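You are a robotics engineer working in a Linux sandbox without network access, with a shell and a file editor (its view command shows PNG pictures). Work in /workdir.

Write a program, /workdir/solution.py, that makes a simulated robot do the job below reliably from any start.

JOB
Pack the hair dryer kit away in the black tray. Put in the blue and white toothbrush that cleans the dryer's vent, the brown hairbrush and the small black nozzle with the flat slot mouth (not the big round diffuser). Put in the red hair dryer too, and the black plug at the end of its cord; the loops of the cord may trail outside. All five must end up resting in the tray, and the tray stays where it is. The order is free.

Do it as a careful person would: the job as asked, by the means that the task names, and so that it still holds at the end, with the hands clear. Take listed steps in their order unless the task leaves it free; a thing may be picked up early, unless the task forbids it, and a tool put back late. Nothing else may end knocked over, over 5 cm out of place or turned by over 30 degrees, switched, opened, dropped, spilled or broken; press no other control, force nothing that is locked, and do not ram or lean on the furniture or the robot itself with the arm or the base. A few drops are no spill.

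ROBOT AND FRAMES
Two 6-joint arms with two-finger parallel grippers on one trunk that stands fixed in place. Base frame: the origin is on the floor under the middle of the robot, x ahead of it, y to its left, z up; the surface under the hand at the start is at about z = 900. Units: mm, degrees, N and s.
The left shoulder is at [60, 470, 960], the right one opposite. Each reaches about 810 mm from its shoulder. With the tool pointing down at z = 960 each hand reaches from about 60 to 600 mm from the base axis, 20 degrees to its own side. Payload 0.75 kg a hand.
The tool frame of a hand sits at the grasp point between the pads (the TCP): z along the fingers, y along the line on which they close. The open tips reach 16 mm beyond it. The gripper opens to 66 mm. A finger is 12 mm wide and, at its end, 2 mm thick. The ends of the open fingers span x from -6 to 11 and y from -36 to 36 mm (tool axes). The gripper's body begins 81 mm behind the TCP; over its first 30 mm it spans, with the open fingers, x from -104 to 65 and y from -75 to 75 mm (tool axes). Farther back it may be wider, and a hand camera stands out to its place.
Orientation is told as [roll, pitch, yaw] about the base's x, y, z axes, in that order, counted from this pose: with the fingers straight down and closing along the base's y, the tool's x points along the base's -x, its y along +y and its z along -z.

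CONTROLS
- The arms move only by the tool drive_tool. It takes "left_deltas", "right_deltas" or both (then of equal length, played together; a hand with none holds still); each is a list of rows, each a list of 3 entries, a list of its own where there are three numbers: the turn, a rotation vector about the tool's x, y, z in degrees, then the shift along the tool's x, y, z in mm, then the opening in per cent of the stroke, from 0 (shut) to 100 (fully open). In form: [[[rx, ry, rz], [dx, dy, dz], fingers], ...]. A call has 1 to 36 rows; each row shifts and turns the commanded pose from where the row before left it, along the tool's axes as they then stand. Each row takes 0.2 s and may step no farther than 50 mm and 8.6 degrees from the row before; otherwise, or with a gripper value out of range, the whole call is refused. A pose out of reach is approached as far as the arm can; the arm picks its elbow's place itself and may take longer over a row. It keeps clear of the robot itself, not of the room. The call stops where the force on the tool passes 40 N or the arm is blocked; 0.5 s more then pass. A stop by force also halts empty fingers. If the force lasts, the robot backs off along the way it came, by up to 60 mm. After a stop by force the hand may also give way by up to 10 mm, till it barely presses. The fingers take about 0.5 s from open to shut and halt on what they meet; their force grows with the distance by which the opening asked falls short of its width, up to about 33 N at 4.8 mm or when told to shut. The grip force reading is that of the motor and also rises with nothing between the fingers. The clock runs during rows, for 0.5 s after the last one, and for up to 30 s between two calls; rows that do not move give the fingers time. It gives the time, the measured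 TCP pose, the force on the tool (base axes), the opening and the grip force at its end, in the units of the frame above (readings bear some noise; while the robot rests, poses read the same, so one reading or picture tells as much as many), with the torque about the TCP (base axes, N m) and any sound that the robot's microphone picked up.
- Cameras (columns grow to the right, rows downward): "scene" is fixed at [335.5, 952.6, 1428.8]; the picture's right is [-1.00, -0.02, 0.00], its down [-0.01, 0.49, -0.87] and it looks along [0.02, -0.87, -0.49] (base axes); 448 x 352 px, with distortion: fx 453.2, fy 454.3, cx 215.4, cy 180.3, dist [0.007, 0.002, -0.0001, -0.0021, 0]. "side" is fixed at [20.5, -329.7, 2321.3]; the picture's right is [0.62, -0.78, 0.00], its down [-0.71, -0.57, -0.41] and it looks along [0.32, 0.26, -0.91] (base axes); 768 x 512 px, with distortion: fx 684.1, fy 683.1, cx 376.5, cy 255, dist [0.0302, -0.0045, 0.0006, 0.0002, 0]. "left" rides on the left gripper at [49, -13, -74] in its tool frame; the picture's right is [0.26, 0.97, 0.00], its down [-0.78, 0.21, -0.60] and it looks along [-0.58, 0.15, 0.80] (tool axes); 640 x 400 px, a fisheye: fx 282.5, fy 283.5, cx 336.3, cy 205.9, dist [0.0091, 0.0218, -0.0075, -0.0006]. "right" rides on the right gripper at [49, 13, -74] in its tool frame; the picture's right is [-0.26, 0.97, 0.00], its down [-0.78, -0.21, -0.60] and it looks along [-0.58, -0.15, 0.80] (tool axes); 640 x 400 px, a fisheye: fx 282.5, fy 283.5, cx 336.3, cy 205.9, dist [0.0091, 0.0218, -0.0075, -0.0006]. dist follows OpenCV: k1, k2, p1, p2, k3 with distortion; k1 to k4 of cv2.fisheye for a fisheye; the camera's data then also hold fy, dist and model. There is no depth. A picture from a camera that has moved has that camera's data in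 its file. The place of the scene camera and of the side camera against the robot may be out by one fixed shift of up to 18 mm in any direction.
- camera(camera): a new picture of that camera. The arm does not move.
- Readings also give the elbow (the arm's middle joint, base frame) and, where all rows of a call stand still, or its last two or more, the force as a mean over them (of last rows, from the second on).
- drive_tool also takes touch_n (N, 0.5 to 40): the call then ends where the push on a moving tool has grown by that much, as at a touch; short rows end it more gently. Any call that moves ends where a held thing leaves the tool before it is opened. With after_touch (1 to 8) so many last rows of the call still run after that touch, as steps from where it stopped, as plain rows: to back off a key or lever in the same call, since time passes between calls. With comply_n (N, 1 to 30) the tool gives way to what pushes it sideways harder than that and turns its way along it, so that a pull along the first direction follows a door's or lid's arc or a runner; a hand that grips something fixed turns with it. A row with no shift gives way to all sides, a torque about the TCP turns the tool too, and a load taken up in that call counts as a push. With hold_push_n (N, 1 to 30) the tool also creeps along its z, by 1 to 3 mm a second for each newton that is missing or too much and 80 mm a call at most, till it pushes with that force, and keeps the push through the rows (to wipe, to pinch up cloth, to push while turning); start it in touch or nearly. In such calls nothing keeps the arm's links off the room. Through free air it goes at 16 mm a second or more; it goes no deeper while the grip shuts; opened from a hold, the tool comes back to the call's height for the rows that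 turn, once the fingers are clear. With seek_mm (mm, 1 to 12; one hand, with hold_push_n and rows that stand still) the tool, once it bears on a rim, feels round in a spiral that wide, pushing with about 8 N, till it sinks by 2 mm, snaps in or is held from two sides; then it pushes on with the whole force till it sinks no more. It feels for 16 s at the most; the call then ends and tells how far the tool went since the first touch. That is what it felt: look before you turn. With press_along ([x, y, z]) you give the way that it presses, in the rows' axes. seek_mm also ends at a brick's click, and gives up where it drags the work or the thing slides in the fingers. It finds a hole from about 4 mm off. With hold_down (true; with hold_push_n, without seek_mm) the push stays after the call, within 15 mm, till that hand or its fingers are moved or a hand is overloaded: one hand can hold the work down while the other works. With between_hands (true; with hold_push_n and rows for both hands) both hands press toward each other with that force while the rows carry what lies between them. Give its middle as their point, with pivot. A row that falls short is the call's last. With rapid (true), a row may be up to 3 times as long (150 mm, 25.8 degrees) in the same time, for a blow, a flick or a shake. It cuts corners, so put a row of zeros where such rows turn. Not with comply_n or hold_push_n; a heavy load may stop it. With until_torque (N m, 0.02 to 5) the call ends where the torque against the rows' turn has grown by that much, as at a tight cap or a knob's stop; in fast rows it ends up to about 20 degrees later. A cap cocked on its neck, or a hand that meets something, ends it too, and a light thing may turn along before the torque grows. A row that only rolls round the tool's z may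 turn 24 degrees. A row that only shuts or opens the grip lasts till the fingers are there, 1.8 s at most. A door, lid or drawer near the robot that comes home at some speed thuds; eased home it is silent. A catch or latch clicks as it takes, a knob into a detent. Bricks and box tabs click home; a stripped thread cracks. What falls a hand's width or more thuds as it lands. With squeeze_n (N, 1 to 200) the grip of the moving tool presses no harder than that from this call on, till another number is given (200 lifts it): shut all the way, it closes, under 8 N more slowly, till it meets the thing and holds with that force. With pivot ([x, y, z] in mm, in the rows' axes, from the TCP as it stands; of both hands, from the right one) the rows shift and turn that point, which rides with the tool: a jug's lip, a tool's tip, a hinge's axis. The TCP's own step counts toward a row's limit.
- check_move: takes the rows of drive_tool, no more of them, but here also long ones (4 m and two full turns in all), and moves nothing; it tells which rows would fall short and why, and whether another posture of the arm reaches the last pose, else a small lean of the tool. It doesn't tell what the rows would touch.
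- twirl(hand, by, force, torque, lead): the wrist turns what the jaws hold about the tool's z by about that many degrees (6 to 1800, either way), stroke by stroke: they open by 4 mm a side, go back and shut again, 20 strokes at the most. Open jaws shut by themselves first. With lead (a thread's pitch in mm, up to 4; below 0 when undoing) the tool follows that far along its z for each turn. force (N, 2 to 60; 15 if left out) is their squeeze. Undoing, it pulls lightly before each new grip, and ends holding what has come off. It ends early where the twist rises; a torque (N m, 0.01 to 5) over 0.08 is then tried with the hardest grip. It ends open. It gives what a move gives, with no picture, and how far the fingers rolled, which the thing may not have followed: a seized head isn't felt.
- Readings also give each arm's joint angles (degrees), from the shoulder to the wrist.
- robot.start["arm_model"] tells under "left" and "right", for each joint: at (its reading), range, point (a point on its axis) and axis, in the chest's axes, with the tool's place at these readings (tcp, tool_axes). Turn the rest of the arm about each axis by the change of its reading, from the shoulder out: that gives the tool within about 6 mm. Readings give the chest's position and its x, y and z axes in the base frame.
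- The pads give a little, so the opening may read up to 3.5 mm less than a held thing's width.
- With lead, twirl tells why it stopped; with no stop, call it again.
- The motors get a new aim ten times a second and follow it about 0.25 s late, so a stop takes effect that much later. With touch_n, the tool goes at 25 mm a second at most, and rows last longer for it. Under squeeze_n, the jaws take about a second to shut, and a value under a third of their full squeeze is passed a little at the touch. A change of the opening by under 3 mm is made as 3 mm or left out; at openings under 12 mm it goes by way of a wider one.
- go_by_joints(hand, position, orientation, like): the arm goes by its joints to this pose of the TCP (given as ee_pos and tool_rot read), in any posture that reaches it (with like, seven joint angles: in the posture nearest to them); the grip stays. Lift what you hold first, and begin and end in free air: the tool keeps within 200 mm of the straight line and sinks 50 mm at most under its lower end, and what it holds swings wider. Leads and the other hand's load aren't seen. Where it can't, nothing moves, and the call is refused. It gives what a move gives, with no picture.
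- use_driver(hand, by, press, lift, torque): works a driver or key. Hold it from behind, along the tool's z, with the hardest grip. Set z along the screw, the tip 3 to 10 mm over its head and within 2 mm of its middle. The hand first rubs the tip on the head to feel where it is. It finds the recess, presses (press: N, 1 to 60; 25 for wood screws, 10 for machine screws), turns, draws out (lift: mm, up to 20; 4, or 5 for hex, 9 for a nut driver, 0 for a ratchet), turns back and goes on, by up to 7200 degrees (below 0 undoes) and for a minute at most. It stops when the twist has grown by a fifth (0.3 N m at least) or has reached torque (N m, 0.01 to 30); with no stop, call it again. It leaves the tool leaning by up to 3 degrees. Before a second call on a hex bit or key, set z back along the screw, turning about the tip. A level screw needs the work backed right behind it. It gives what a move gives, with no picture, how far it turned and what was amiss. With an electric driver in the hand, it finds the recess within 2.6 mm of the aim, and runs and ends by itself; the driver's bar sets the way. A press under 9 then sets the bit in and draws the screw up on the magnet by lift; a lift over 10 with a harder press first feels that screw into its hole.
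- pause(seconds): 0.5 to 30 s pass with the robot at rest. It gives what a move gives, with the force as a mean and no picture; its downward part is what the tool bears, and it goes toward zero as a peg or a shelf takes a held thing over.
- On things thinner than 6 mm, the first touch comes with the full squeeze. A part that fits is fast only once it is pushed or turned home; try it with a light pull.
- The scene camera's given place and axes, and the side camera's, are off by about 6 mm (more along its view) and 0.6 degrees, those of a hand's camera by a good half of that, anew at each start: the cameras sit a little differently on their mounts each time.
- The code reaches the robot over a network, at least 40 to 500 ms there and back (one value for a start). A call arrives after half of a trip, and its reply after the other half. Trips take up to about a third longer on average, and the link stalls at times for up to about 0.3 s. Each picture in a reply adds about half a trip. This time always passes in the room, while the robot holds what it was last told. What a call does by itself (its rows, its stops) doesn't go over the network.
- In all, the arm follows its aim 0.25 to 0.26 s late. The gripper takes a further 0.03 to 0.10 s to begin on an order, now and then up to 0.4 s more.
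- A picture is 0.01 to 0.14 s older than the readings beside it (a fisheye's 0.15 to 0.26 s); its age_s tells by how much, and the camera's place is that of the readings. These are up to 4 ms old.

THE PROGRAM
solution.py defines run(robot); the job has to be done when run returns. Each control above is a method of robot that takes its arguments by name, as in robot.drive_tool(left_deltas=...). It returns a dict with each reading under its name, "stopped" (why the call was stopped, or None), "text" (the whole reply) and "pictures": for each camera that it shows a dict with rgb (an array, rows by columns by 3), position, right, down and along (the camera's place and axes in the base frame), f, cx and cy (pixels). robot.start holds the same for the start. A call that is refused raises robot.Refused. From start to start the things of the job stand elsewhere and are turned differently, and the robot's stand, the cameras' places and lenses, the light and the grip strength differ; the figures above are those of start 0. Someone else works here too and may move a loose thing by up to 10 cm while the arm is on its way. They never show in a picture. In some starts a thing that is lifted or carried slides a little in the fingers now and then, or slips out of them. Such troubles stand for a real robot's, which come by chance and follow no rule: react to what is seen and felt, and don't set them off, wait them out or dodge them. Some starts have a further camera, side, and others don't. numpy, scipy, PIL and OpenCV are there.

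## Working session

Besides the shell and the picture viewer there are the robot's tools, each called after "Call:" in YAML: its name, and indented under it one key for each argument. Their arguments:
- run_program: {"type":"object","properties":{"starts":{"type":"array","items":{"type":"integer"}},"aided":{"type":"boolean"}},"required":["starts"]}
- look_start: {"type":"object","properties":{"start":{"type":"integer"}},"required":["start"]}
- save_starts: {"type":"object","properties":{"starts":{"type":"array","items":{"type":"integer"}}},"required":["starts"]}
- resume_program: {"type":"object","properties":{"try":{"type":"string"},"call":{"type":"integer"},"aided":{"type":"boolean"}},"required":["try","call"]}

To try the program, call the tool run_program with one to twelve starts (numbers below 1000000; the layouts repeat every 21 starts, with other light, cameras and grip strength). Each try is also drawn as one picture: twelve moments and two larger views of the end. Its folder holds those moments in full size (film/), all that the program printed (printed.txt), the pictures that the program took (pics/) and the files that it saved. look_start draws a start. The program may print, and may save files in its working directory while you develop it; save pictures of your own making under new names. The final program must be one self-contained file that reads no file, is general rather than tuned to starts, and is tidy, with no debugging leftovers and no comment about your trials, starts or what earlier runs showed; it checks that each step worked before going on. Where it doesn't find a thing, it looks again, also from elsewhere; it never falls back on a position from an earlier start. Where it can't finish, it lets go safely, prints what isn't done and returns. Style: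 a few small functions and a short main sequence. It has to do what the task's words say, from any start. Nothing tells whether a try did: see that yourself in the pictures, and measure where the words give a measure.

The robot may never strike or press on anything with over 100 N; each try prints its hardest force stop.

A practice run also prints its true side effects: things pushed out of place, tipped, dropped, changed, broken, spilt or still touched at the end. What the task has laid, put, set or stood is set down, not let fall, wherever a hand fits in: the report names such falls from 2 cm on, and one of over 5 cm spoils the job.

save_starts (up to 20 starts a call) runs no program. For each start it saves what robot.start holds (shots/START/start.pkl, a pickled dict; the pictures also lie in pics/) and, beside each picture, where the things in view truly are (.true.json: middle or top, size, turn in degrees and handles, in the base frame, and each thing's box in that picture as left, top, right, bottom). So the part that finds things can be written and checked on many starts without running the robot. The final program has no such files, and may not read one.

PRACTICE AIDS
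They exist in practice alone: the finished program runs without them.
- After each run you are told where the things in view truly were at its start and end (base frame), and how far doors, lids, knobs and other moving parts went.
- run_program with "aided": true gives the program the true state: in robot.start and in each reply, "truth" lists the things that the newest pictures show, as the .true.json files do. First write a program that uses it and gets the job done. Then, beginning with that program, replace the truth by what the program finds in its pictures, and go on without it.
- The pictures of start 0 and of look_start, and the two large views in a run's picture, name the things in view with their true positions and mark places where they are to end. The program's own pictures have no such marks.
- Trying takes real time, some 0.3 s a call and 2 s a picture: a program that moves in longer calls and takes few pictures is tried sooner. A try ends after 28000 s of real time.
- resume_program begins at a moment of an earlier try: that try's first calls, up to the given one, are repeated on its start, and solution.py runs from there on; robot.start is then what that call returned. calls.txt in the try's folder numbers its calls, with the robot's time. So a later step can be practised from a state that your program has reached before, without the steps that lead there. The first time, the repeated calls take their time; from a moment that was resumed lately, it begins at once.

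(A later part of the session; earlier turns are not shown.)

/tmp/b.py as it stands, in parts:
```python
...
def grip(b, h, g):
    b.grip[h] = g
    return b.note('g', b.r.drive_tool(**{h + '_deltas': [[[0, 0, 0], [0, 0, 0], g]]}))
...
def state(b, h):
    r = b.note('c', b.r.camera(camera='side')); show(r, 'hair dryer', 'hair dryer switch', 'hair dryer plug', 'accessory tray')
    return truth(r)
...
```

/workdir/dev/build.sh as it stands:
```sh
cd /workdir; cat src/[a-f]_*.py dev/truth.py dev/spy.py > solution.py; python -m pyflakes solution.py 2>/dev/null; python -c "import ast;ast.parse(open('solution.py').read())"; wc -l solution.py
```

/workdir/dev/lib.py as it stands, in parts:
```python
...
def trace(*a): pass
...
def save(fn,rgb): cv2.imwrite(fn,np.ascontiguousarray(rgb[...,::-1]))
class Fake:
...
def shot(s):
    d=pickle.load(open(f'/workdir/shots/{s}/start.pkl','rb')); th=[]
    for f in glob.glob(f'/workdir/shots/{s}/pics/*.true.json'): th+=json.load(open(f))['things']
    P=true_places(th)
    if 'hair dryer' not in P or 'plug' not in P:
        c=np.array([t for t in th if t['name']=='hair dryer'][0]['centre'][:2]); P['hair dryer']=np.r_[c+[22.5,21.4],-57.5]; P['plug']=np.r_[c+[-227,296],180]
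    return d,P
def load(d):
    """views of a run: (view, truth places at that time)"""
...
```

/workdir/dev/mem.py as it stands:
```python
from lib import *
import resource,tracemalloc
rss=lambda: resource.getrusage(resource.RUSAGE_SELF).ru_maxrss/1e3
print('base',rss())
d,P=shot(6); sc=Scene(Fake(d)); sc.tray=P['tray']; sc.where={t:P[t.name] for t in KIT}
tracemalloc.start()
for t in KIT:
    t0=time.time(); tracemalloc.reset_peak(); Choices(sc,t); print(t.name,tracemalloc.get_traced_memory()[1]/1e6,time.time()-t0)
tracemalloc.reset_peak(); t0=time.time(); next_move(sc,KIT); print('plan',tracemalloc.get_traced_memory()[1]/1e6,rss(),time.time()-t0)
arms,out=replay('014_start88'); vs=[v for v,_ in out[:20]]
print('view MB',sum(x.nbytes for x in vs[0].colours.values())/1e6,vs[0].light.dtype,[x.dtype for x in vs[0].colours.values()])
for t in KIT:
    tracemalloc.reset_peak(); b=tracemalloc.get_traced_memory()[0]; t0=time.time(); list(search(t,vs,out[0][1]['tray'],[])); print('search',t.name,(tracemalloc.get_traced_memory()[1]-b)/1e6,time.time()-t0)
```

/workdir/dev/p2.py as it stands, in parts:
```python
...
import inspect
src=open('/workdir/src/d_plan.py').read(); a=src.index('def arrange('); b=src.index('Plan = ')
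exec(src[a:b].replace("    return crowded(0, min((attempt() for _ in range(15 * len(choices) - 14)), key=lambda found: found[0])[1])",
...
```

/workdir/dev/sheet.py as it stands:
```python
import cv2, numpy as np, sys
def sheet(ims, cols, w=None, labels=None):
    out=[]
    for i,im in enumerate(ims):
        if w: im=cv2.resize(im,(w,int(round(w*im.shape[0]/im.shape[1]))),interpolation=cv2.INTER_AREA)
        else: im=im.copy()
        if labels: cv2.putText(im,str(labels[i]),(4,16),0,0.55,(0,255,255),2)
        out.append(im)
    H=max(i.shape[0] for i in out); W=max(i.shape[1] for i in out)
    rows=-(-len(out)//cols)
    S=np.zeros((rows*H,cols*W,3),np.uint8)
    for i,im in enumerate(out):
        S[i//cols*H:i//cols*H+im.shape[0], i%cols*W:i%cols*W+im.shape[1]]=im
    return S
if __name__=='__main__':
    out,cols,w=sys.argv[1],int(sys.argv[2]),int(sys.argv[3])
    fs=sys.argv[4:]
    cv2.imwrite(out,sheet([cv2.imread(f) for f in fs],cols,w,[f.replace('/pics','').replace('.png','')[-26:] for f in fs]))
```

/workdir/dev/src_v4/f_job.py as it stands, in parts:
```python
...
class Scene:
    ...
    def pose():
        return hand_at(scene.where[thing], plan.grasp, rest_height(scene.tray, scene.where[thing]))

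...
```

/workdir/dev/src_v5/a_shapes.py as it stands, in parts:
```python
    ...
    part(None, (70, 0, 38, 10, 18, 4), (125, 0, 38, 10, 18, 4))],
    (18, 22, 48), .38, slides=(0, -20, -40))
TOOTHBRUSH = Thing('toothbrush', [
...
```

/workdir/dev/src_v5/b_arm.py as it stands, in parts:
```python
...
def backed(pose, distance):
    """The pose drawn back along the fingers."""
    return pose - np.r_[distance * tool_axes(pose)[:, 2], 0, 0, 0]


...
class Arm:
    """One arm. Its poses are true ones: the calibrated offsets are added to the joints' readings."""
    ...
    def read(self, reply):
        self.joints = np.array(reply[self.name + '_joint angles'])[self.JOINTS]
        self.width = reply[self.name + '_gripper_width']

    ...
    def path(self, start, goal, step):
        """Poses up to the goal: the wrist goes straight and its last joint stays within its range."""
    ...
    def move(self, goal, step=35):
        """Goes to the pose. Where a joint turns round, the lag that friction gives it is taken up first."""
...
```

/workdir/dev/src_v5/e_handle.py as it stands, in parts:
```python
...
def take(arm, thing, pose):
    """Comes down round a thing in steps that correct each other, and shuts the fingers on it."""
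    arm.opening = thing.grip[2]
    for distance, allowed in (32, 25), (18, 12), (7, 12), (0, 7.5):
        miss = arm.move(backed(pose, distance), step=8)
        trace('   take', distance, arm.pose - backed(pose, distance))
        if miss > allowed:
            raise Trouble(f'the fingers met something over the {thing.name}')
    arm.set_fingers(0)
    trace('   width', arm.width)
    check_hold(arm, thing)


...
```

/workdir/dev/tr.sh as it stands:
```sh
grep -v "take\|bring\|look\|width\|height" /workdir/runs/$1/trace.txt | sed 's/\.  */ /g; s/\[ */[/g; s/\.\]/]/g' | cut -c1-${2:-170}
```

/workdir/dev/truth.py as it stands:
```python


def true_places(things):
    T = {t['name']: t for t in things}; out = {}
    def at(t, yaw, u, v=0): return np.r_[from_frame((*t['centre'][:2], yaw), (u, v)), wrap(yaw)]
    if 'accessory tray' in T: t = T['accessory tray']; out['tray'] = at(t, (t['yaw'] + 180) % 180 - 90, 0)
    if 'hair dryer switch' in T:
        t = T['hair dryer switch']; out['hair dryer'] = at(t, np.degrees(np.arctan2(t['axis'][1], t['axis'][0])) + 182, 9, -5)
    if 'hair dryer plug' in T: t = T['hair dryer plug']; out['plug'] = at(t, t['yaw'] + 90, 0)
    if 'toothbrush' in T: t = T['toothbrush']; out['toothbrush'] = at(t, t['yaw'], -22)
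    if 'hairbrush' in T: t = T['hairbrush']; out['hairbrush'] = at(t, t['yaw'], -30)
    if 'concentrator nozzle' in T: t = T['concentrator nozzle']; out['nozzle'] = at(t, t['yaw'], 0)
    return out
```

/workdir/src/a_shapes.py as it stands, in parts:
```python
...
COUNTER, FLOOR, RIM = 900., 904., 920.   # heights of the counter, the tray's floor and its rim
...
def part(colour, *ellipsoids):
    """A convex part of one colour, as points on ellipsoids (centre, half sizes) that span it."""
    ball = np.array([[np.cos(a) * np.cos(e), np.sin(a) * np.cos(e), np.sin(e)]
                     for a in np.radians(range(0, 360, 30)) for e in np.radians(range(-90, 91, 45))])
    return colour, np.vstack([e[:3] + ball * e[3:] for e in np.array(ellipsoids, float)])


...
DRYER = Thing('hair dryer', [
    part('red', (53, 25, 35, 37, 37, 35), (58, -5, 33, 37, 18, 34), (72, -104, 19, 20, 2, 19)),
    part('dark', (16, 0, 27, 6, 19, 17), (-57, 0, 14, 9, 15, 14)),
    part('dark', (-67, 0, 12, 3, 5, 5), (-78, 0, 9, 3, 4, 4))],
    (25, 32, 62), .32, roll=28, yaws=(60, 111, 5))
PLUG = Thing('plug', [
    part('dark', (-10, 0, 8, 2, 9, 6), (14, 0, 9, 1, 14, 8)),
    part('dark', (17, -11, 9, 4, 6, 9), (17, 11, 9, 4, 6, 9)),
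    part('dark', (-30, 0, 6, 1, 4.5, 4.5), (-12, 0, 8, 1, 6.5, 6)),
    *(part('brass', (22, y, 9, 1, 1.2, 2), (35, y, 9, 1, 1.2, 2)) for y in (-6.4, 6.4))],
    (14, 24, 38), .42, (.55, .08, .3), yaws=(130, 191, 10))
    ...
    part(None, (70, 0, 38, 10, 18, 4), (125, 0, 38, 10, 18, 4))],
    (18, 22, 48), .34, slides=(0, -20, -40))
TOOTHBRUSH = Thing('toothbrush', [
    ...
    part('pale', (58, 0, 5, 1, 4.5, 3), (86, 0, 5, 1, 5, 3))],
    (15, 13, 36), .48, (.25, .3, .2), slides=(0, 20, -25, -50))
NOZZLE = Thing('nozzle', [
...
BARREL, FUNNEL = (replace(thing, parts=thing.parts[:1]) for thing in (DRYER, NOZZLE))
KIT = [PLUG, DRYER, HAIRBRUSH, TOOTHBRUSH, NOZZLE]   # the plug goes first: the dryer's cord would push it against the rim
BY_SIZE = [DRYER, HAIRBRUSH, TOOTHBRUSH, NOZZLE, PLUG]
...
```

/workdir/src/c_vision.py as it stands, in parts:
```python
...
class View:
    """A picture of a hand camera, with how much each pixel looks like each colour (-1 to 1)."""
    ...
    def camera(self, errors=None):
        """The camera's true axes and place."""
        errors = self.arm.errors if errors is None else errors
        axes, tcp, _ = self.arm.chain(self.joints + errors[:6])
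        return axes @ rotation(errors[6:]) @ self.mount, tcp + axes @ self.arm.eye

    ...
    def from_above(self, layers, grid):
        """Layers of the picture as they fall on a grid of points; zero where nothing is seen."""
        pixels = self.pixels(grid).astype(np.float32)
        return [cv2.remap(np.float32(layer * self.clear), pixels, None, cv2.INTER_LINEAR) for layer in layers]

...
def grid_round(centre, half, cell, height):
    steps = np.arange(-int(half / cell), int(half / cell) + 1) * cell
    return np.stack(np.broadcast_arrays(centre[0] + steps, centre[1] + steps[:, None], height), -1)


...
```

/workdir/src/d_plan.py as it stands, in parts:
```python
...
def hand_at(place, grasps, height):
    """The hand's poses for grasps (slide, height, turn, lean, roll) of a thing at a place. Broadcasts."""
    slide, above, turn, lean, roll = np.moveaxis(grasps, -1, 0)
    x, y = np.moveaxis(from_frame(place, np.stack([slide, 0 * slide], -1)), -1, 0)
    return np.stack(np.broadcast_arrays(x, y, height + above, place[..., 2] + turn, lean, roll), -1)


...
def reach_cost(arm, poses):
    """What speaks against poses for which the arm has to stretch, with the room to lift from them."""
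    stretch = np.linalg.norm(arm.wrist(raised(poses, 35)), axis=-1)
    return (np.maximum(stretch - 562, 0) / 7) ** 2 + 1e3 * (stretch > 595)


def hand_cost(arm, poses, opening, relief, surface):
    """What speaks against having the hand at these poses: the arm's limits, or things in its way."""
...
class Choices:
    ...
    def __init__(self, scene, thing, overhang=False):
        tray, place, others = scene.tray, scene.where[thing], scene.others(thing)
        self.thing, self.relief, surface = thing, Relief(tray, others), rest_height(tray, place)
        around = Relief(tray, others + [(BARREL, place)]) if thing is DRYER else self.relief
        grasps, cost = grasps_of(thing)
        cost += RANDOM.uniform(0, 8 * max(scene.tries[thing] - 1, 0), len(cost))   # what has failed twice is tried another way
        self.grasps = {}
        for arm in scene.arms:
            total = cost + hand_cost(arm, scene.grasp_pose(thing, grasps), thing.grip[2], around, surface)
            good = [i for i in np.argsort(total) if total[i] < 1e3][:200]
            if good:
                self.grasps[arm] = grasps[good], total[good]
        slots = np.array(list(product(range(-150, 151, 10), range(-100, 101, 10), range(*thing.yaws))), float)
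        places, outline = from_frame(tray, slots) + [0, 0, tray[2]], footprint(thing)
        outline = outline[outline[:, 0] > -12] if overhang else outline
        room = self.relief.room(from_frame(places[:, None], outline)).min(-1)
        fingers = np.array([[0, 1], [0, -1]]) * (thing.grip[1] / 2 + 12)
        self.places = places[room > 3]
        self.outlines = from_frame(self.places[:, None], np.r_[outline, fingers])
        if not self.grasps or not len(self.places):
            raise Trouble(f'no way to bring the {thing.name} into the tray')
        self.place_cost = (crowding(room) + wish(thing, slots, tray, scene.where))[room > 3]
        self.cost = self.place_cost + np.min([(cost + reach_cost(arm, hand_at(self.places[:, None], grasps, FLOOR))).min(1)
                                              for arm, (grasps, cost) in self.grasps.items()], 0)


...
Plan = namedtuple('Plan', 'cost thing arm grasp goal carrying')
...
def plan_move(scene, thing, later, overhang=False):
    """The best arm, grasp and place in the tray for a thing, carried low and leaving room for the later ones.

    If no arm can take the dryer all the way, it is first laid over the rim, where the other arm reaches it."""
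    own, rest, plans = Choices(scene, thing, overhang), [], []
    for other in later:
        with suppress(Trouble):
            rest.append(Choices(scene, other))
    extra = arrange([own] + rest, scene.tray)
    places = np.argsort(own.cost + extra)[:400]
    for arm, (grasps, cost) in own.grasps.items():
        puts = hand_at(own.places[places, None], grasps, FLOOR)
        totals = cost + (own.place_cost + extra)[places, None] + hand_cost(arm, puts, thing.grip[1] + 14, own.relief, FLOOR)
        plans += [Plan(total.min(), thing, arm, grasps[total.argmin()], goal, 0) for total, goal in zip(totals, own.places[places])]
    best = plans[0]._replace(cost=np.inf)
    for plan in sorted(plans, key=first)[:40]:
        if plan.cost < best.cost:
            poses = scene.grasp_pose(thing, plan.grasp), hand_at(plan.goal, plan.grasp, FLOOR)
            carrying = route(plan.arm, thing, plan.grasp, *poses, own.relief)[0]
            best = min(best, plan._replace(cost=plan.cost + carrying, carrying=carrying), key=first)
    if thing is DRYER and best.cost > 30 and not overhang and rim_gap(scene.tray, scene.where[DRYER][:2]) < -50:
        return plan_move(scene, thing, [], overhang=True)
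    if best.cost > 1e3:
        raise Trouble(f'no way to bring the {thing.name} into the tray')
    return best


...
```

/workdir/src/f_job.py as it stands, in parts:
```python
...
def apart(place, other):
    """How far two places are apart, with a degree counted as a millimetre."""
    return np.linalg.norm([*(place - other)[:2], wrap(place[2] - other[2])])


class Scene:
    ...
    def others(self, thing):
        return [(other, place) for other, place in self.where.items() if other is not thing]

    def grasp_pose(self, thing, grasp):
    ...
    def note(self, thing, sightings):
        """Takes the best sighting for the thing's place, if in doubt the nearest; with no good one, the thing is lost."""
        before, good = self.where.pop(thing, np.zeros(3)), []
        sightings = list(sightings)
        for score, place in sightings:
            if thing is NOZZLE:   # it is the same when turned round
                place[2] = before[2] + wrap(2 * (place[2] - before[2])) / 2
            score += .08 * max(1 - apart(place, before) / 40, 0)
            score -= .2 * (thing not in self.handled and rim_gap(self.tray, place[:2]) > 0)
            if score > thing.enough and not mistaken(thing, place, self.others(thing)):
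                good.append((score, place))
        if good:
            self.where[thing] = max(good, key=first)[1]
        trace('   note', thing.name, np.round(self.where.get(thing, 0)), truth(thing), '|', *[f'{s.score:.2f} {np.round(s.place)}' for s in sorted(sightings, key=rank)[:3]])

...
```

```bash
cd /workdir/dev; for s in 126 127 131 133 139 140 141 142 143 144; do echo == $s; bash tr.sh 015_start$s 200 | grep "note plug" | tail -n +4 | cut -c13-170; done
```

```text
== 126
 [357 30 170] TRUE [346 41 176] | 0.49 [357 30 170] 0.46 [358 35 -180] 0.17 [457 -15 4]
 [354 22 174] TRUE [343 33 175] | 0.48 [354 22 174] 0.46 [354 24 176] 0.23 [445 -32 -128]
 [353 22 -180] TRUE [341 33 -177] | 0.42 [353 22 -180] 0.41 [353 21 -180] 0.24 [421 -76 118]
 [353 22 -180] TRUE [341 33 -177] | 0.47 [353 22 -180] 0.47 [353 22 -180] 0.24 [416 -74 -62]
 [352 22 -180] TRUE [341 33 -177] | 0.51 [352 22 -180] 0.51 [352 22 -180] 0.31 [423 -55 -66]
 [352 22 -180] TRUE [341 33 -177] | 0.45 [352 22 -180] 0.45 [352 22 -180] 0.28 [424 -58 -68]
== 127
 [354 6 172] TRUE [348 4 175] | 0.62 [354 6 172] 0.51 [355 10 179] 0.41 [300 15 -10]
 [350 -3 -174] TRUE [343 -6 -175] | 0.51 [350 -3 -174] 0.28 [350 9 -178] 0.23 [411 14 24]
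 [350 -1 -174] TRUE [343 -6 -175] | 0.68 [350 -1 -174] 0.68 [350 -1 -174] 0.24 [420 -73 92]
 [350 -3 -178] TRUE [343 -6 -175] | 0.68 [350 -3 -178] 0.66 [349 -3 -178] 0.24 [419 -73 92]
 [350 -3 -178] TRUE [343 -6 -176] | 0.59 [350 -3 -178] 0.42 [371 124 -92] 0.40 [376 65 80]
== 131
 0 TRUE [399 -30 179] | 0.39 [408 -32 172] 0.21 [522 -51 6] 0.18 [466 -41 -12]
 [406 -33 174] TRUE [399 -30 179] | 0.55 [406 -33 174] 0.37 [352 -28 -4] 0.32 [524 -250 174]
 [404 -28 -180] TRUE [396 -26 -176] | 0.55 [403 -26 -178] 0.54 [404 -28 -180] 0.23 [441 -78 92]
 [404 -28 -178] TRUE [396 -26 -176] | 0.51 [404 -28 -178] 0.51 [404 -28 -178] 0.24 [442 -77 92]
 [401 -22 -174] TRUE [394 -20 -170] | 0.51 [401 -22 -174] 0.51 [401 -20 -170] 0.22 [422 -36 20]
 [400 -20 -170] TRUE [394 -20 -170] | 0.60 [400 -20 -170] 0.59 [401 -20 -172] 0.24 [422 -38 20]
 [400 -20 -170] TRUE [394 -20 -170] | 0.54 [400 -20 -170] 0.52 [400 -19 -168] 0.21 [453 -118 128]
== 133
 [348 -81 -180] TRUE [342 -85 178] | 0.87 [348 -81 -180] 0.30 [300 -72 -20] 0.19 [405 -96 4]
 [348 -78 -174] TRUE [342 -83 -176] | 0.69 [348 -78 -174] 0.68 [348 -79 -174] 0.22 [451 -184 114]
 [348 -79 -174] TRUE [342 -83 -175] | 0.66 [348 -79 -174] 0.62 [348 -79 -174] 0.20 [451 -182 118]
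 [348 -79 -174] TRUE [342 -83 -175] | 0.60 [348 -79 -174] 0.56 [348 -81 -178] 0.24 [414 -84 -10]
 [348 -79 -174] TRUE [342 -83 -175] | 0.67 [348 -79 -174] 0.67 [348 -79 -174] 0.22 [450 -180 118]
 [348 -79 -174] TRUE [342 -83 -175] | 0.60 [348 -79 -174] 0.60 [348 -79 -174] 0.24 [416 -89 2]
== 139
 0 TRUE [402 -27 179] | 0.35 [407 -30 170] 0.21 [523 -51 8] 0.18 [501 -51 172]
 [406 -24 -178] TRUE [402 -27 179] | 0.67 [406 -24 -178] 0.55 [348 -24 0] 0.25 [535 -254 -176]
 [405 -26 -178] TRUE [400 -26 -177] | 0.57 [405 -26 -178] 0.56 [406 -24 -176] 0.52 [348 -30 6]
 [405 -20 -172] TRUE [400 -21 -169] | 0.60 [405 -20 -172] 0.60 [405 -20 -172] 0.52 [348 -34 18]
 [404 -19 -170] TRUE [400 -21 -169] | 0.61 [404 -19 -170] 0.60 [404 -18 -168] 0.53 [350 -35 22]
 [404 -24 -168] TRUE [400 -26 -166] | 0.54 [404 -24 -168] 0.52 [404 -25 -168] 0.20 [474 -122 114]
 [404 -24 -166] TRUE [400 -26 -166] | 0.57 [404 -24 -166] 0.57 [404 -24 -168] 0.22 [468 -18 2]
== 140
 [340 -86 -180] TRUE [340 -84 179] | 0.79 [340 -86 -180] 0.18 [288 2 -86] 0.18 [288 -17 86]
 [340 -84 -174] TRUE [340 -84 -177] | 0.79 [340 -84 -174] 0.79 [340 -84 -174] 0.21 [320 -98 166]
 [341 -84 -174] TRUE [341 -84 -178] | 0.78 [341 -84 -174] 0.78 [340 -86 -178] 0.20 [399 -91 -2]
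 [340 -85 -176] TRUE [341 -84 -178] | 0.78 [340 -85 -176] 0.78 [340 -85 -176] 0.20 [331 -100 176]
 [341 -85 -176] TRUE [341 -84 -178] | 0.78 [341 -85 -176] 0.77 [340 -85 -176] 0.23 [320 -101 4]
== 141
 [397 63 -178] TRUE [387 61 -178] | 0.48 [397 63 -178] 0.45 [397 65 -176] 0.21 [457 -2 8]
 0 TRUE [379 20 -174] | 0.40 [390 23 -172] 0.20 [464 -19 46] 0.18 [523 -82 -130]
 [390 25 -170] TRUE [379 20 -174] | 0.43 [390 25 -170] 0.28 [498 -264 68] 0.28 [498 -264 68]
 [386 28 -168] TRUE [375 27 -168] | 0.51 [386 28 -168] 0.51 [386 28 -168] 0.23 [436 -65 -12]
 [386 28 -168] TRUE [375 27 -168] | 0.44 [386 28 -168] 0.43 [386 30 -166] 0.19 [435 37 10]
 [386 29 -168] TRUE [375 27 -168] | 0.49 [386 29 -168] 0.49 [386 28 -168] 0.20 [480 -46 -70]
 [387 29 -168] TRUE [375 27 -168] | 0.45 [387 29 -168] 0.45 [386 28 -168] 0.19 [434 40 14]
== 142
 [340 -86 174] TRUE [340 -85 172] | 0.82 [340 -86 174] 0.18 [290 1 -86] 0.18 [290 -11 86]
 [340 -86 178] TRUE [339 -85 176] | 0.80 [340 -86 178] 0.77 [340 -86 178] 0.21 [321 -98 166]
 [340 -86 178] TRUE [339 -85 176] | 0.79 [340 -86 178] 0.77 [340 -85 -178] 0.20 [372 -100 176]
 [340 -86 178] TRUE [339 -85 176] | 0.78 [340 -86 178] 0.77 [340 -86 -180] 0.20 [374 -100 176]
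 [340 -86 178] TRUE [339 -85 176] | 0.77 [340 -86 178] 0.77 [340 -86 178] 0.19 [371 -100 176]
 [340 -86 178] TRUE [339 -85 176] | 0.76 [340 -86 178] 0.76 [340 -86 178] 0.19 [373 -100 176]
== 143
 [429 1 174] TRUE [422 -2 179] | 0.47 [429 1 174] 0.45 [429 4 180] 0.30 [373 11 -14]
 [421 -6 166] TRUE [415 -9 169] | 0.49 [421 -6 166] 0.49 [421 -6 168] 0.31 [367 12 -24]
 [418 -11 178] TRUE [412 -17 176] | 0.56 [418 -11 178] 0.51 [418 -12 176] 0.49 [359 -9 -2]
 [417 -11 178] TRUE [412 -17 176] | 0.60 [417 -11 178] 0.57 [417 -11 178] 0.55 [359 -9 -2]
 [417 -11 178] TRUE [412 -17 176] | 0.63 [417 -11 178] 0.61 [417 -11 178] 0.58 [359 -10 0]
 [417 -11 178] TRUE [412 -17 176] | 0.53 [417 -11 178] 0.53 [417 -11 178] 0.51 [359 -9 -2]
 [418 -12 176] TRUE [412 -17 176] | 0.53 [359 -10 0] 0.52 [418 -12 176] 0.52 [418 -12 176]
 [418 -11 178] TRUE [412 -17 176] | 0.57 [418 -11 178] 0.53 [359 -7 -6] 0.51 [417 -14 172]
 [418 -11 178] TRUE [412 -17 176] | 0.58 [418 -11 178] 0.58 [418 -11 178] 0.55 [360 -9 -2]
 [418 -11 178] TRUE [412 -17 176] | 0.55 [418 -11 178] 0.54 [418 -11 178] 0.50 [359 -10 0]
== 144
 [354 49 -180] TRUE [347 47 -178] | 0.64 [354 49 -180] 0.62 [354 49 -179] 0.37 [301 51 -6]
 [352 51 -180] TRUE [345 49 -180] | 0.60 [352 51 -180] 0.60 [352 51 -180] 0.23 [402 70 20]
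 [353 51 -180] TRUE [345 49 179] | 0.56 [353 51 -180] 0.56 [353 51 -180] 0.21 [406 68 16]
 [350 53 -178] TRUE [343 51 -177] | 0.62 [350 53 -178] 0.60 [350 53 -178] 0.23 [474 3 8]
 [350 53 -178] TRUE [343 51 -177] | 0.56 [350 53 -178] 0.54 [350 54 -178] 0.24 [402 -65 -78]
 [352 54 -176] TRUE [343 51 -177] | 0.52 [352 54 -176] 0.52 [352 54 -176] 0.24 [400 66 20]
```

```bash
cd /workdir/dev; cat > fin.py <<'E'
"""bird's-eye picture of the tray at the end of runs"""
from lib import *
from multiprocessing import Pool
import os
def one(d):
    L=pickle.load(open(f'/workdir/runs/{d}/log.pkl','rb')); S=pickle.load(open(f'/workdir/runs/{d}/state.pkl','rb'))
    arms={n:Arm(Fake(L[0][-1]),n) for n in('left','right')}; out=[]
    for name,err,eye in S[::-1][:max(len(S)-20,1)][::-1]: arms[name].errors,arms[name].eye=err,eye
    for e in L[1:]:
        r=e[-1]
        if 'left_ee_pos' in r:
            for a in arms.values(): a.read(r)
        for c,p in r.get('pictures',{}).items():
            if c in arms: out.append((arms[c],arms[c].joints,p))
    views=[]
    for a,j,p in out[-7:]: a.joints=j; views.append(View(a,p))
    tray=shot(int(d.split('start')[1])%21)[1]['tray']; g=grid_round(tray,220,1,912)[40:-40]
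    num=0;den=1e-30
    for v in views:
        *c,seen=v.from_above(list(np.moveaxis(v.picture['rgb'],2,0))+[1],g); e=v.camera()[1]
        w=(seen>.99)*((e[2]-912)/np.sum((g-e)**2,-1)*100)**12; num=num+np.stack(c,-1)*w[...,None]; den=den+w[...,None]
    return np.uint8(255*np.clip(num/den/200,0,1)**.55)[::-1]
ds=[os.path.basename(p) for a in sys.argv[1:] for p in sorted(glob.glob('/workdir/runs/'+a)) if os.path.exists(p+'/log.pkl')]
save('/workdir/v/a.png',sheet(Pool(2).map(one,ds),4,None,ds))
E
OMP_NUM_THREADS=1 python fin.py '015*'
```

```text
(no output)
```

View /workdir/v/a.png

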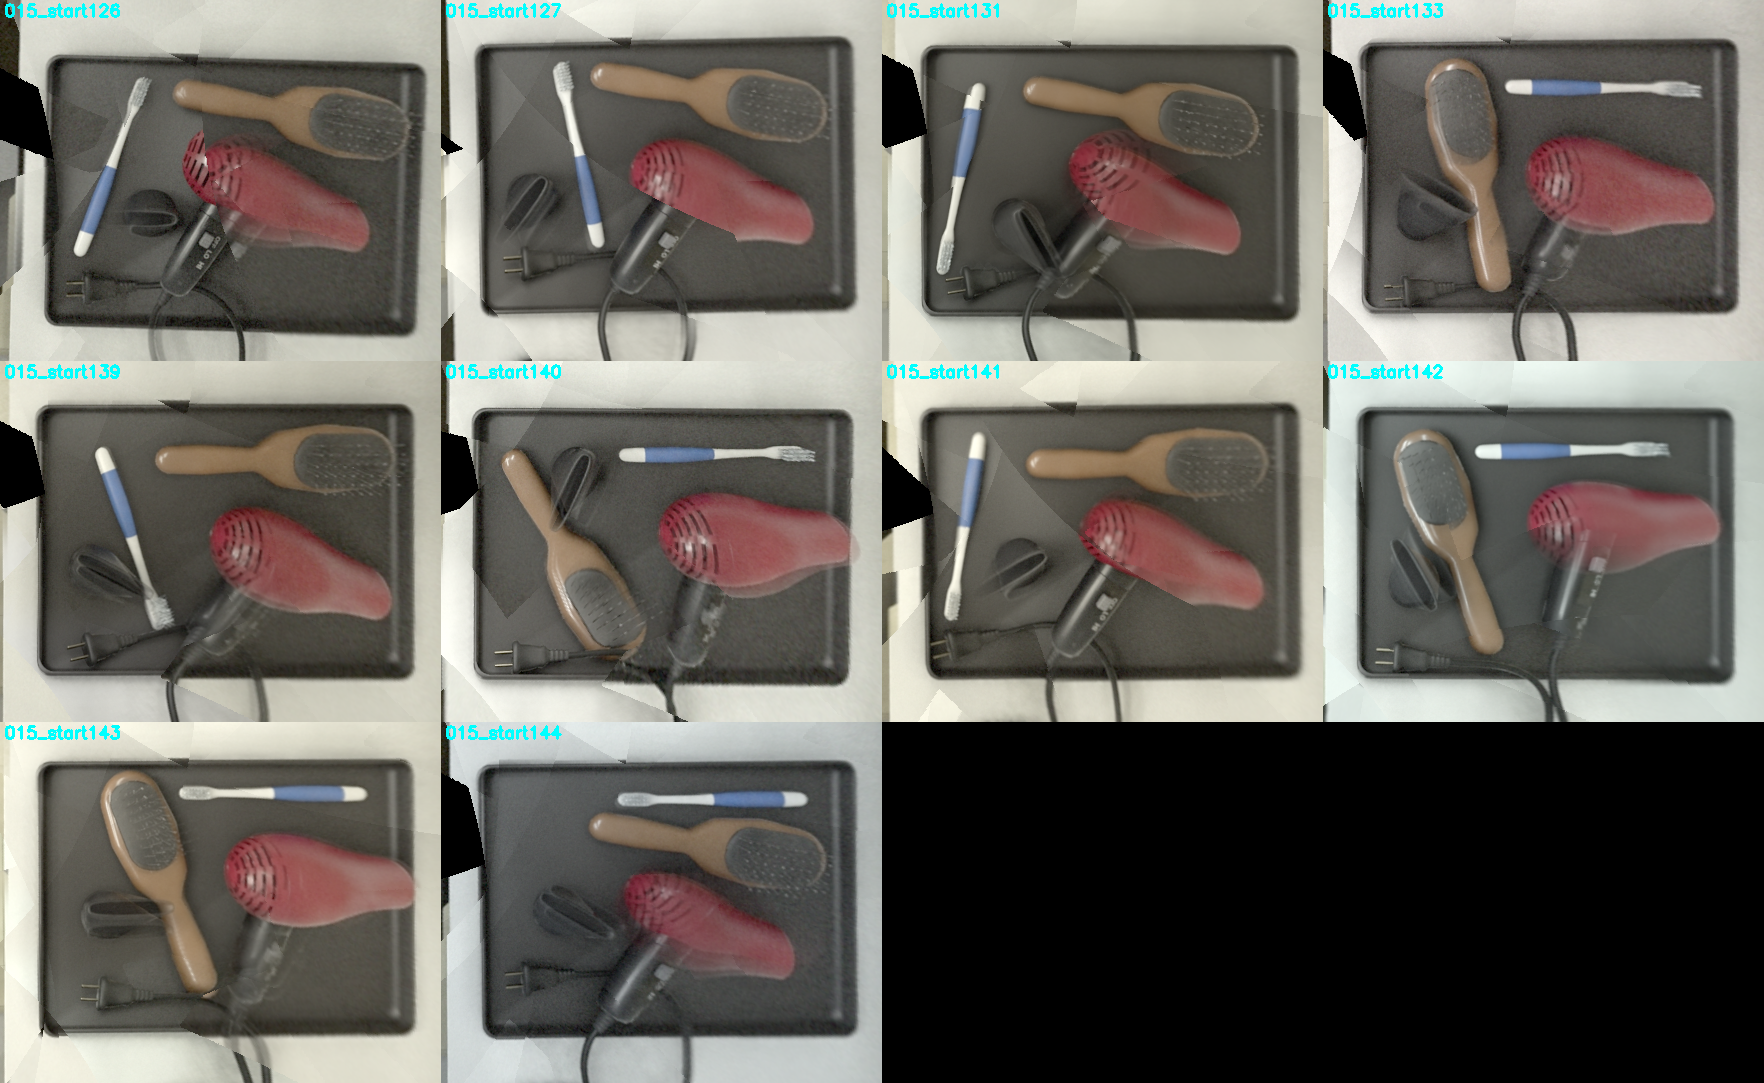

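```bash
cd /workdir; python - <<'E'
def sub(f,a,b):
    s=open(f).read(); assert a in s,(f,a); open(f,'w').write(s.replace(a,b))
sub('src/a_shapes.py',"(15, 13, 36), .48, (.25, .3, .2), slides","(14, 13, 36), .52, (.25, .3, .2), roll=4, slides")
sub('src/a_shapes.py',"(25, 32, 62), .32,","(25, 32, 62), .35,")
sub('src/a_shapes.py',"(18, 22, 48), .34,","(18, 22, 48), .38,")
sub('src/a_shapes.py',"KIT = [PLUG,","CORD = replace(PLUG, parts=[part(None, (-30, 0, 6, 4, 4, 4), (-85, 0, 6, 4, 4, 4))])   # its stiff stretch behind the plug\nKIT = [PLUG,")
sub('src/f_job.py',"score += .08 * max(1 - apart(place, before) / 40, 0)","score += .12 * max(1 - apart(place, before) / 100, 0)")
sub('src/f_job.py',"""        return [(other, place) for other, place in self.where.items() if other is not thing]
""","""        cord = [(CORD, self.where[PLUG])] if PLUG in self.where and thing not in (PLUG, DRYER) else []
        return cord + [(other, place) for other, place in self.where.items() if other is not thing]
""")
sub('src/e_handle.py',"""    for distance, allowed in (32, 25), (18, 12), (7, 12), (0, 7.5):
        miss = arm.move(backed(pose, distance), step=8)
        trace('   take', distance, arm.pose - backed(pose, distance))
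        if miss > allowed:
""","""    for distance, allowed in (32, 25), (18, 12), (7, 12), (0, 10), (0, 10), (0, 7.5):
        if arm.pose[2] < pose[2] + 1.5:
            break
        miss = arm.move(backed(pose, distance), step=8)
        trace('   take', distance, arm.pose - backed(pose, distance))
        if miss > allowed:
""")
sub('src/d_plan.py',"""        self.cost = self.place_cost + np.min([(cost + reach_cost(arm, hand_at(self.places[:, None], grasps, FLOOR))).min(1)
                                              for arm, (grasps, cost) in self.grasps.items()], 0)
""","""        self.cost = self.place_cost + np.min([cost + reach_cost(arm, hand_at(self.places, grasp, FLOOR))
                                              for arm, ways in self.grasps.items() for grasp, cost in zip(*ways)], 0)
""")
sub('src/d_plan.py',"""    places = np.argsort(own.cost + extra)[:400]
    for arm, (grasps, cost) in own.grasps.items():
        puts = hand_at(own.places[places, None], grasps, FLOOR)
        totals = cost + (own.place_cost + extra)[places, None] + hand_cost(arm, puts, thing.grip[1] + 14, own.relief, FLOOR)
        plans += [Plan(total.min(), thing, arm, grasps[total.argmin()], goal, 0) for total, goal in zip(totals, own.places[places])]
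""","""    for (arm, (grasps, cost)), k in product(own.grasps.items(), np.argsort(own.cost + extra)[:400]):
        total = cost + hand_cost(arm, hand_at(own.places[k], grasps, FLOOR), thing.grip[1] + 14, own.relief, FLOOR)
        plans.append(Plan(total.min() + own.place_cost[k] + extra[k], thing, arm, grasps[total.argmin()], own.places[k], 0))
""")
E
cd dev; export OMP_NUM_THREADS=1; python mem.py | head -7; python p1.py | grep -v "plug\|hair d"
```

```text
base 92.988
plug 78.664938 0.3148787021636963
hair dryer 66.213305 0.19550800323486328
hairbrush 109.400349 0.3734288215637207
toothbrush 62.159073 0.36277008056640625
nozzle 33.675103 0.3425588607788086
plan 121.242477 233.112 6.555973052978516
0 tray [470. 130.   0.]
   hairbr l c  13 [ 20  90 350] room 10 g [0 0 0 0] str 319 535 h36v t1
   toothb l c   6 [-120  -20   60] room 13 g [0 0 0 0] str 523 501 h40v t1
   nozzle l c   3 [-130   70   60] room 22 g [  0 180  10  -4] str 379 442 h38 t0
1 tray [470.  80.   0.]
   hairbr l c  12 [ 20  90 350] room 10 g [0 0 0 0] str 432 560 h36v t1
   toothb l c   1 [-130  -10  100] room 22 g [0 0 5 0] str 524 540 h40 t1
   nozzle l c   2 [-90  50 120] room 20 g [  0 180  -5   0] str 422 522 h36 t1
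2 tray [470.  30.   0.]
   toothb l c   5 [ 0 90  0] room 21 g [-25   0   5   0] str 522 543 h38 t3
   nozzle l c   4 [-120  -50  270] room 22 g [ 0  0 15  0] str 372 560 h36 t2
   hairbr l c  10 [-70 -20 120] room 16 g [  0 180  25   0] str 499 521 h36v t0
3 tray [470.  30.   0.]
   toothb l c   6 [20 90  0] room 20 g [-50 180   0   0] str 549 551 h38 t3
   nozzle l c   4 [-120  -50  270] room 22 g [ 0  0 15  0] str 430 560 h36 t2
   hairbr l c  10 [-70 -20 120] room 16 g [  0 180  25   0] str 402 521 h36 t0
4 tray [567.  79.   1.]
   hairbr l c  13 [-30  90 351] room 12 g [ 0  0 20 -4] str 529 530 h36 t1
   toothb l c  16 [-140   -0  101] room 10 g [0 0 0 0] str 567 572 h40 t1
   nozzle l c  12 [-100   50  301] room 10 g [0 0 0 0] str 452 567 h38 t0
5 tray [520.  80.   0.]
   hairbr l c  13 [-10  90 350] room 10 g [ 0  0  5 -4] str 468 556 h36 t1
   toothb l c  15 [-140    0  100] room 12 g [ 0  0 10  0] str 558 568 h40 t1
   nozzle l c   7 [-100   50  120] room 20 g [  0 180  -5   4] str 458 546 h38 t0
6 tray [520. 130.   0.]
   hairbr l c  12 [ 20  90 350] room 10 g [0 0 5 0] str 456 560 h36 t1
   toothb l c   0 [-130  -10  100] room 22 g [0 0 5 0] str 536 532 h40 t1
   nozzle l c   4 [-90  60   0] room 14 g [0 0 0 0] str 388 504 h36 t0
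7 tray [470.  30.   0.]
   hairbr l c   5 [-70 -20 120] room 16 g [  0 180  15   0] str 510 555 h36v t1
   toothb l c   4 [ 0 90  0] room 20 g [-25   0   5   0] str 528 543 h38 t0
   nozzle l c   9 [-120  -50  330] room 24 g [  0 180 -15   0] str 329 559 h45v t1
8 tray [520. 130.   0.]
   hairbr l c  22 [ 20  90 350] room 10 g [0 0 5 0] str 573 560 h36 t1
   toothb l c  11 [-120  -20   60] room 12 g [  0 180   0   0] str 548 532 h40v t1
   nozzle l c   3 [-130   70  240] room 22 g [ 0  0 10 -4] str 421 479 h36 t0
9 tray [520.  80.   0.]
   hairbr l c  13 [ 30  80 340] room 8 g [ 0  0 15 -4] str 479 561 h36 t1
   toothb l c  29 [-140   40  280] room 16 g [  0 180  30  -4] str 577 582 h38v t1
   nozzle l c   5 [-100   80   60] room 16 g [  0 180  10   4] str 412 497 h36 t0
10 tray [520.  80.   0.]
   hairbr l c  14 [-130  -20   70] room 6 g [0 0 0 0] str 362 562 h36v t1
   toothb l c  14 [ 90  90 170] room 12 g [  0 180  30   0] str 553 559 h38 t0
   nozzle l c  25 [-80 -50 300] room 20 g [ 0  0 15  0] str 545 564 h62v t1
11 tray [447. 137.   1.]
   toothb l c   9 [-140  -10   91] room 16 g [ 0  0 10  0] str 566 492 h38v t3
   hairbr l c  31 [140  30 271] room 4 g [ 0  0 30  4] str 286 578 h36v t2
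   nozzle l c   0 [ 70  70 271] room 22 g [0 0 0 0] str 452 562 h36 t0
12 tray [520. 130.   0.]
   hairbr l c  13 [ 20  90 350] room 10 g [ 0  0  5 -4] str 500 557 h36 t1
   toothb l c   0 [-130  -10  100] room 22 g [0 0 5 0] str 538 532 h40 t1
   nozzle l c   2 [-80  40  30] room 22 g [  0 180  -5   4] str 416 506 h36 t0
13 tray [520.  80.   0.]
   hairbr l c  13 [  0  90 350] room 10 g [ 0  0  5 -4] str 528 564 h36 t1
   toothb l c   4 [-130   40  260] room 16 g [  0 180   5   0] str 560 528 h40 t1
   nozzle l c   7 [-100  -40  300] room 15 g [ 0 25 10  0] str 382 563 h37 t0
14 tray [470.  30.   0.]
   hairbr l c  10 [-90  40 300] room 8 g [0 0 0 0] str 471 549 h36v t1
   toothb l c   4 [ 0 90  0] room 21 g [-25   0   5   0] str 491 543 h38 t1
   nozzle l c   4 [-130  -40  300] room 22 g [ 0 25 10  0] str 353 560 h38 t0
15 tray [520. 130.   0.]
   hairbr l c  13 [ 20  90 350] room 10 g [ 0  0  5 -4] str 453 557 h36 t1
   toothb l c   5 [-130  -10  100] room 22 g [-25   0  10   0] str 570 565 h40v t1
   nozzle l c   0 [-80  40  30] room 22 g [0 0 0 0] str 376 523 h36 t0
16 tray [470.  30.   0.]
   hairbr l c   8 [-70 -20 120] room 16 g [  0 180  15   0] str 508 555 h44v t1
   toothb l c   7 [ 0 90  0] room 20 g [-50 180  10   0] str 559 561 h38 t0
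   nozzle l c  11 [-120  -50   60] room 16 g [  0 180  15   4] str 407 568 h45v t1
17 tray [520.  80.   0.]
   hairbr l c  13 [ 20  90 350] room 10 g [ 0  0 15  0] str 449 553 h36v t1
   toothb l c  12 [-140  -10  100] room 12 g [  0 180  25   0] str 572 474 h40v t1
   nozzle l c   2 [-100   70  270] room 22 g [ 0  0 10  0] str 403 499 h36 t0
18 tray [470. 130.   0.]
   hairbr l c  10 [ 10  80 350] room 18 g [  0   0 -10  -8] str 369 554 h36 t1
   toothb l c   6 [-130   40  260] room 16 g [  0 180  20   0] str 557 490 h40v t0
   nozzle l c   6 [-100  -40  120] room 15 g [   0 -155    5    0] str 282 513 h36 t0
19 tray [470.  30.   0.]
   hairbr l c   4 [-70 -20 120] room 16 g [  0 180  15   0] str 429 555 h36v t1
   toothb l c   6 [ 0 90  0] room 20 g [-50 180  10   0] str 556 561 h38 t1
   nozzle l c  10 [-120  -60  330] room 20 g [  0 -25  15  -4] str 422 560 h44v t1
20 tray [448. 129.  -1.]
   hairbr l c  12 [ 10  90 349] room 10 g [0 0 0 0] str 428 512 h36 t1
   toothb l c   3 [-130   40  259] room 16 g [  0 180   0   0] str 558 440 h40 t1
   nozzle l c   6 [-100  -40  299] room 16 g [ 0 25  5  0] str 315 500 h36 t0
```

```bash
cd /workdir; bash dev/build.sh; python -c "import ast;ast.parse(open('solution.py').read())"; df -h /workdir | tail -1; du -sh runs
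```

```text
1026 solution.py
/dev/vda        252G  5.4G   76G   7% /
3.5G	runs
```

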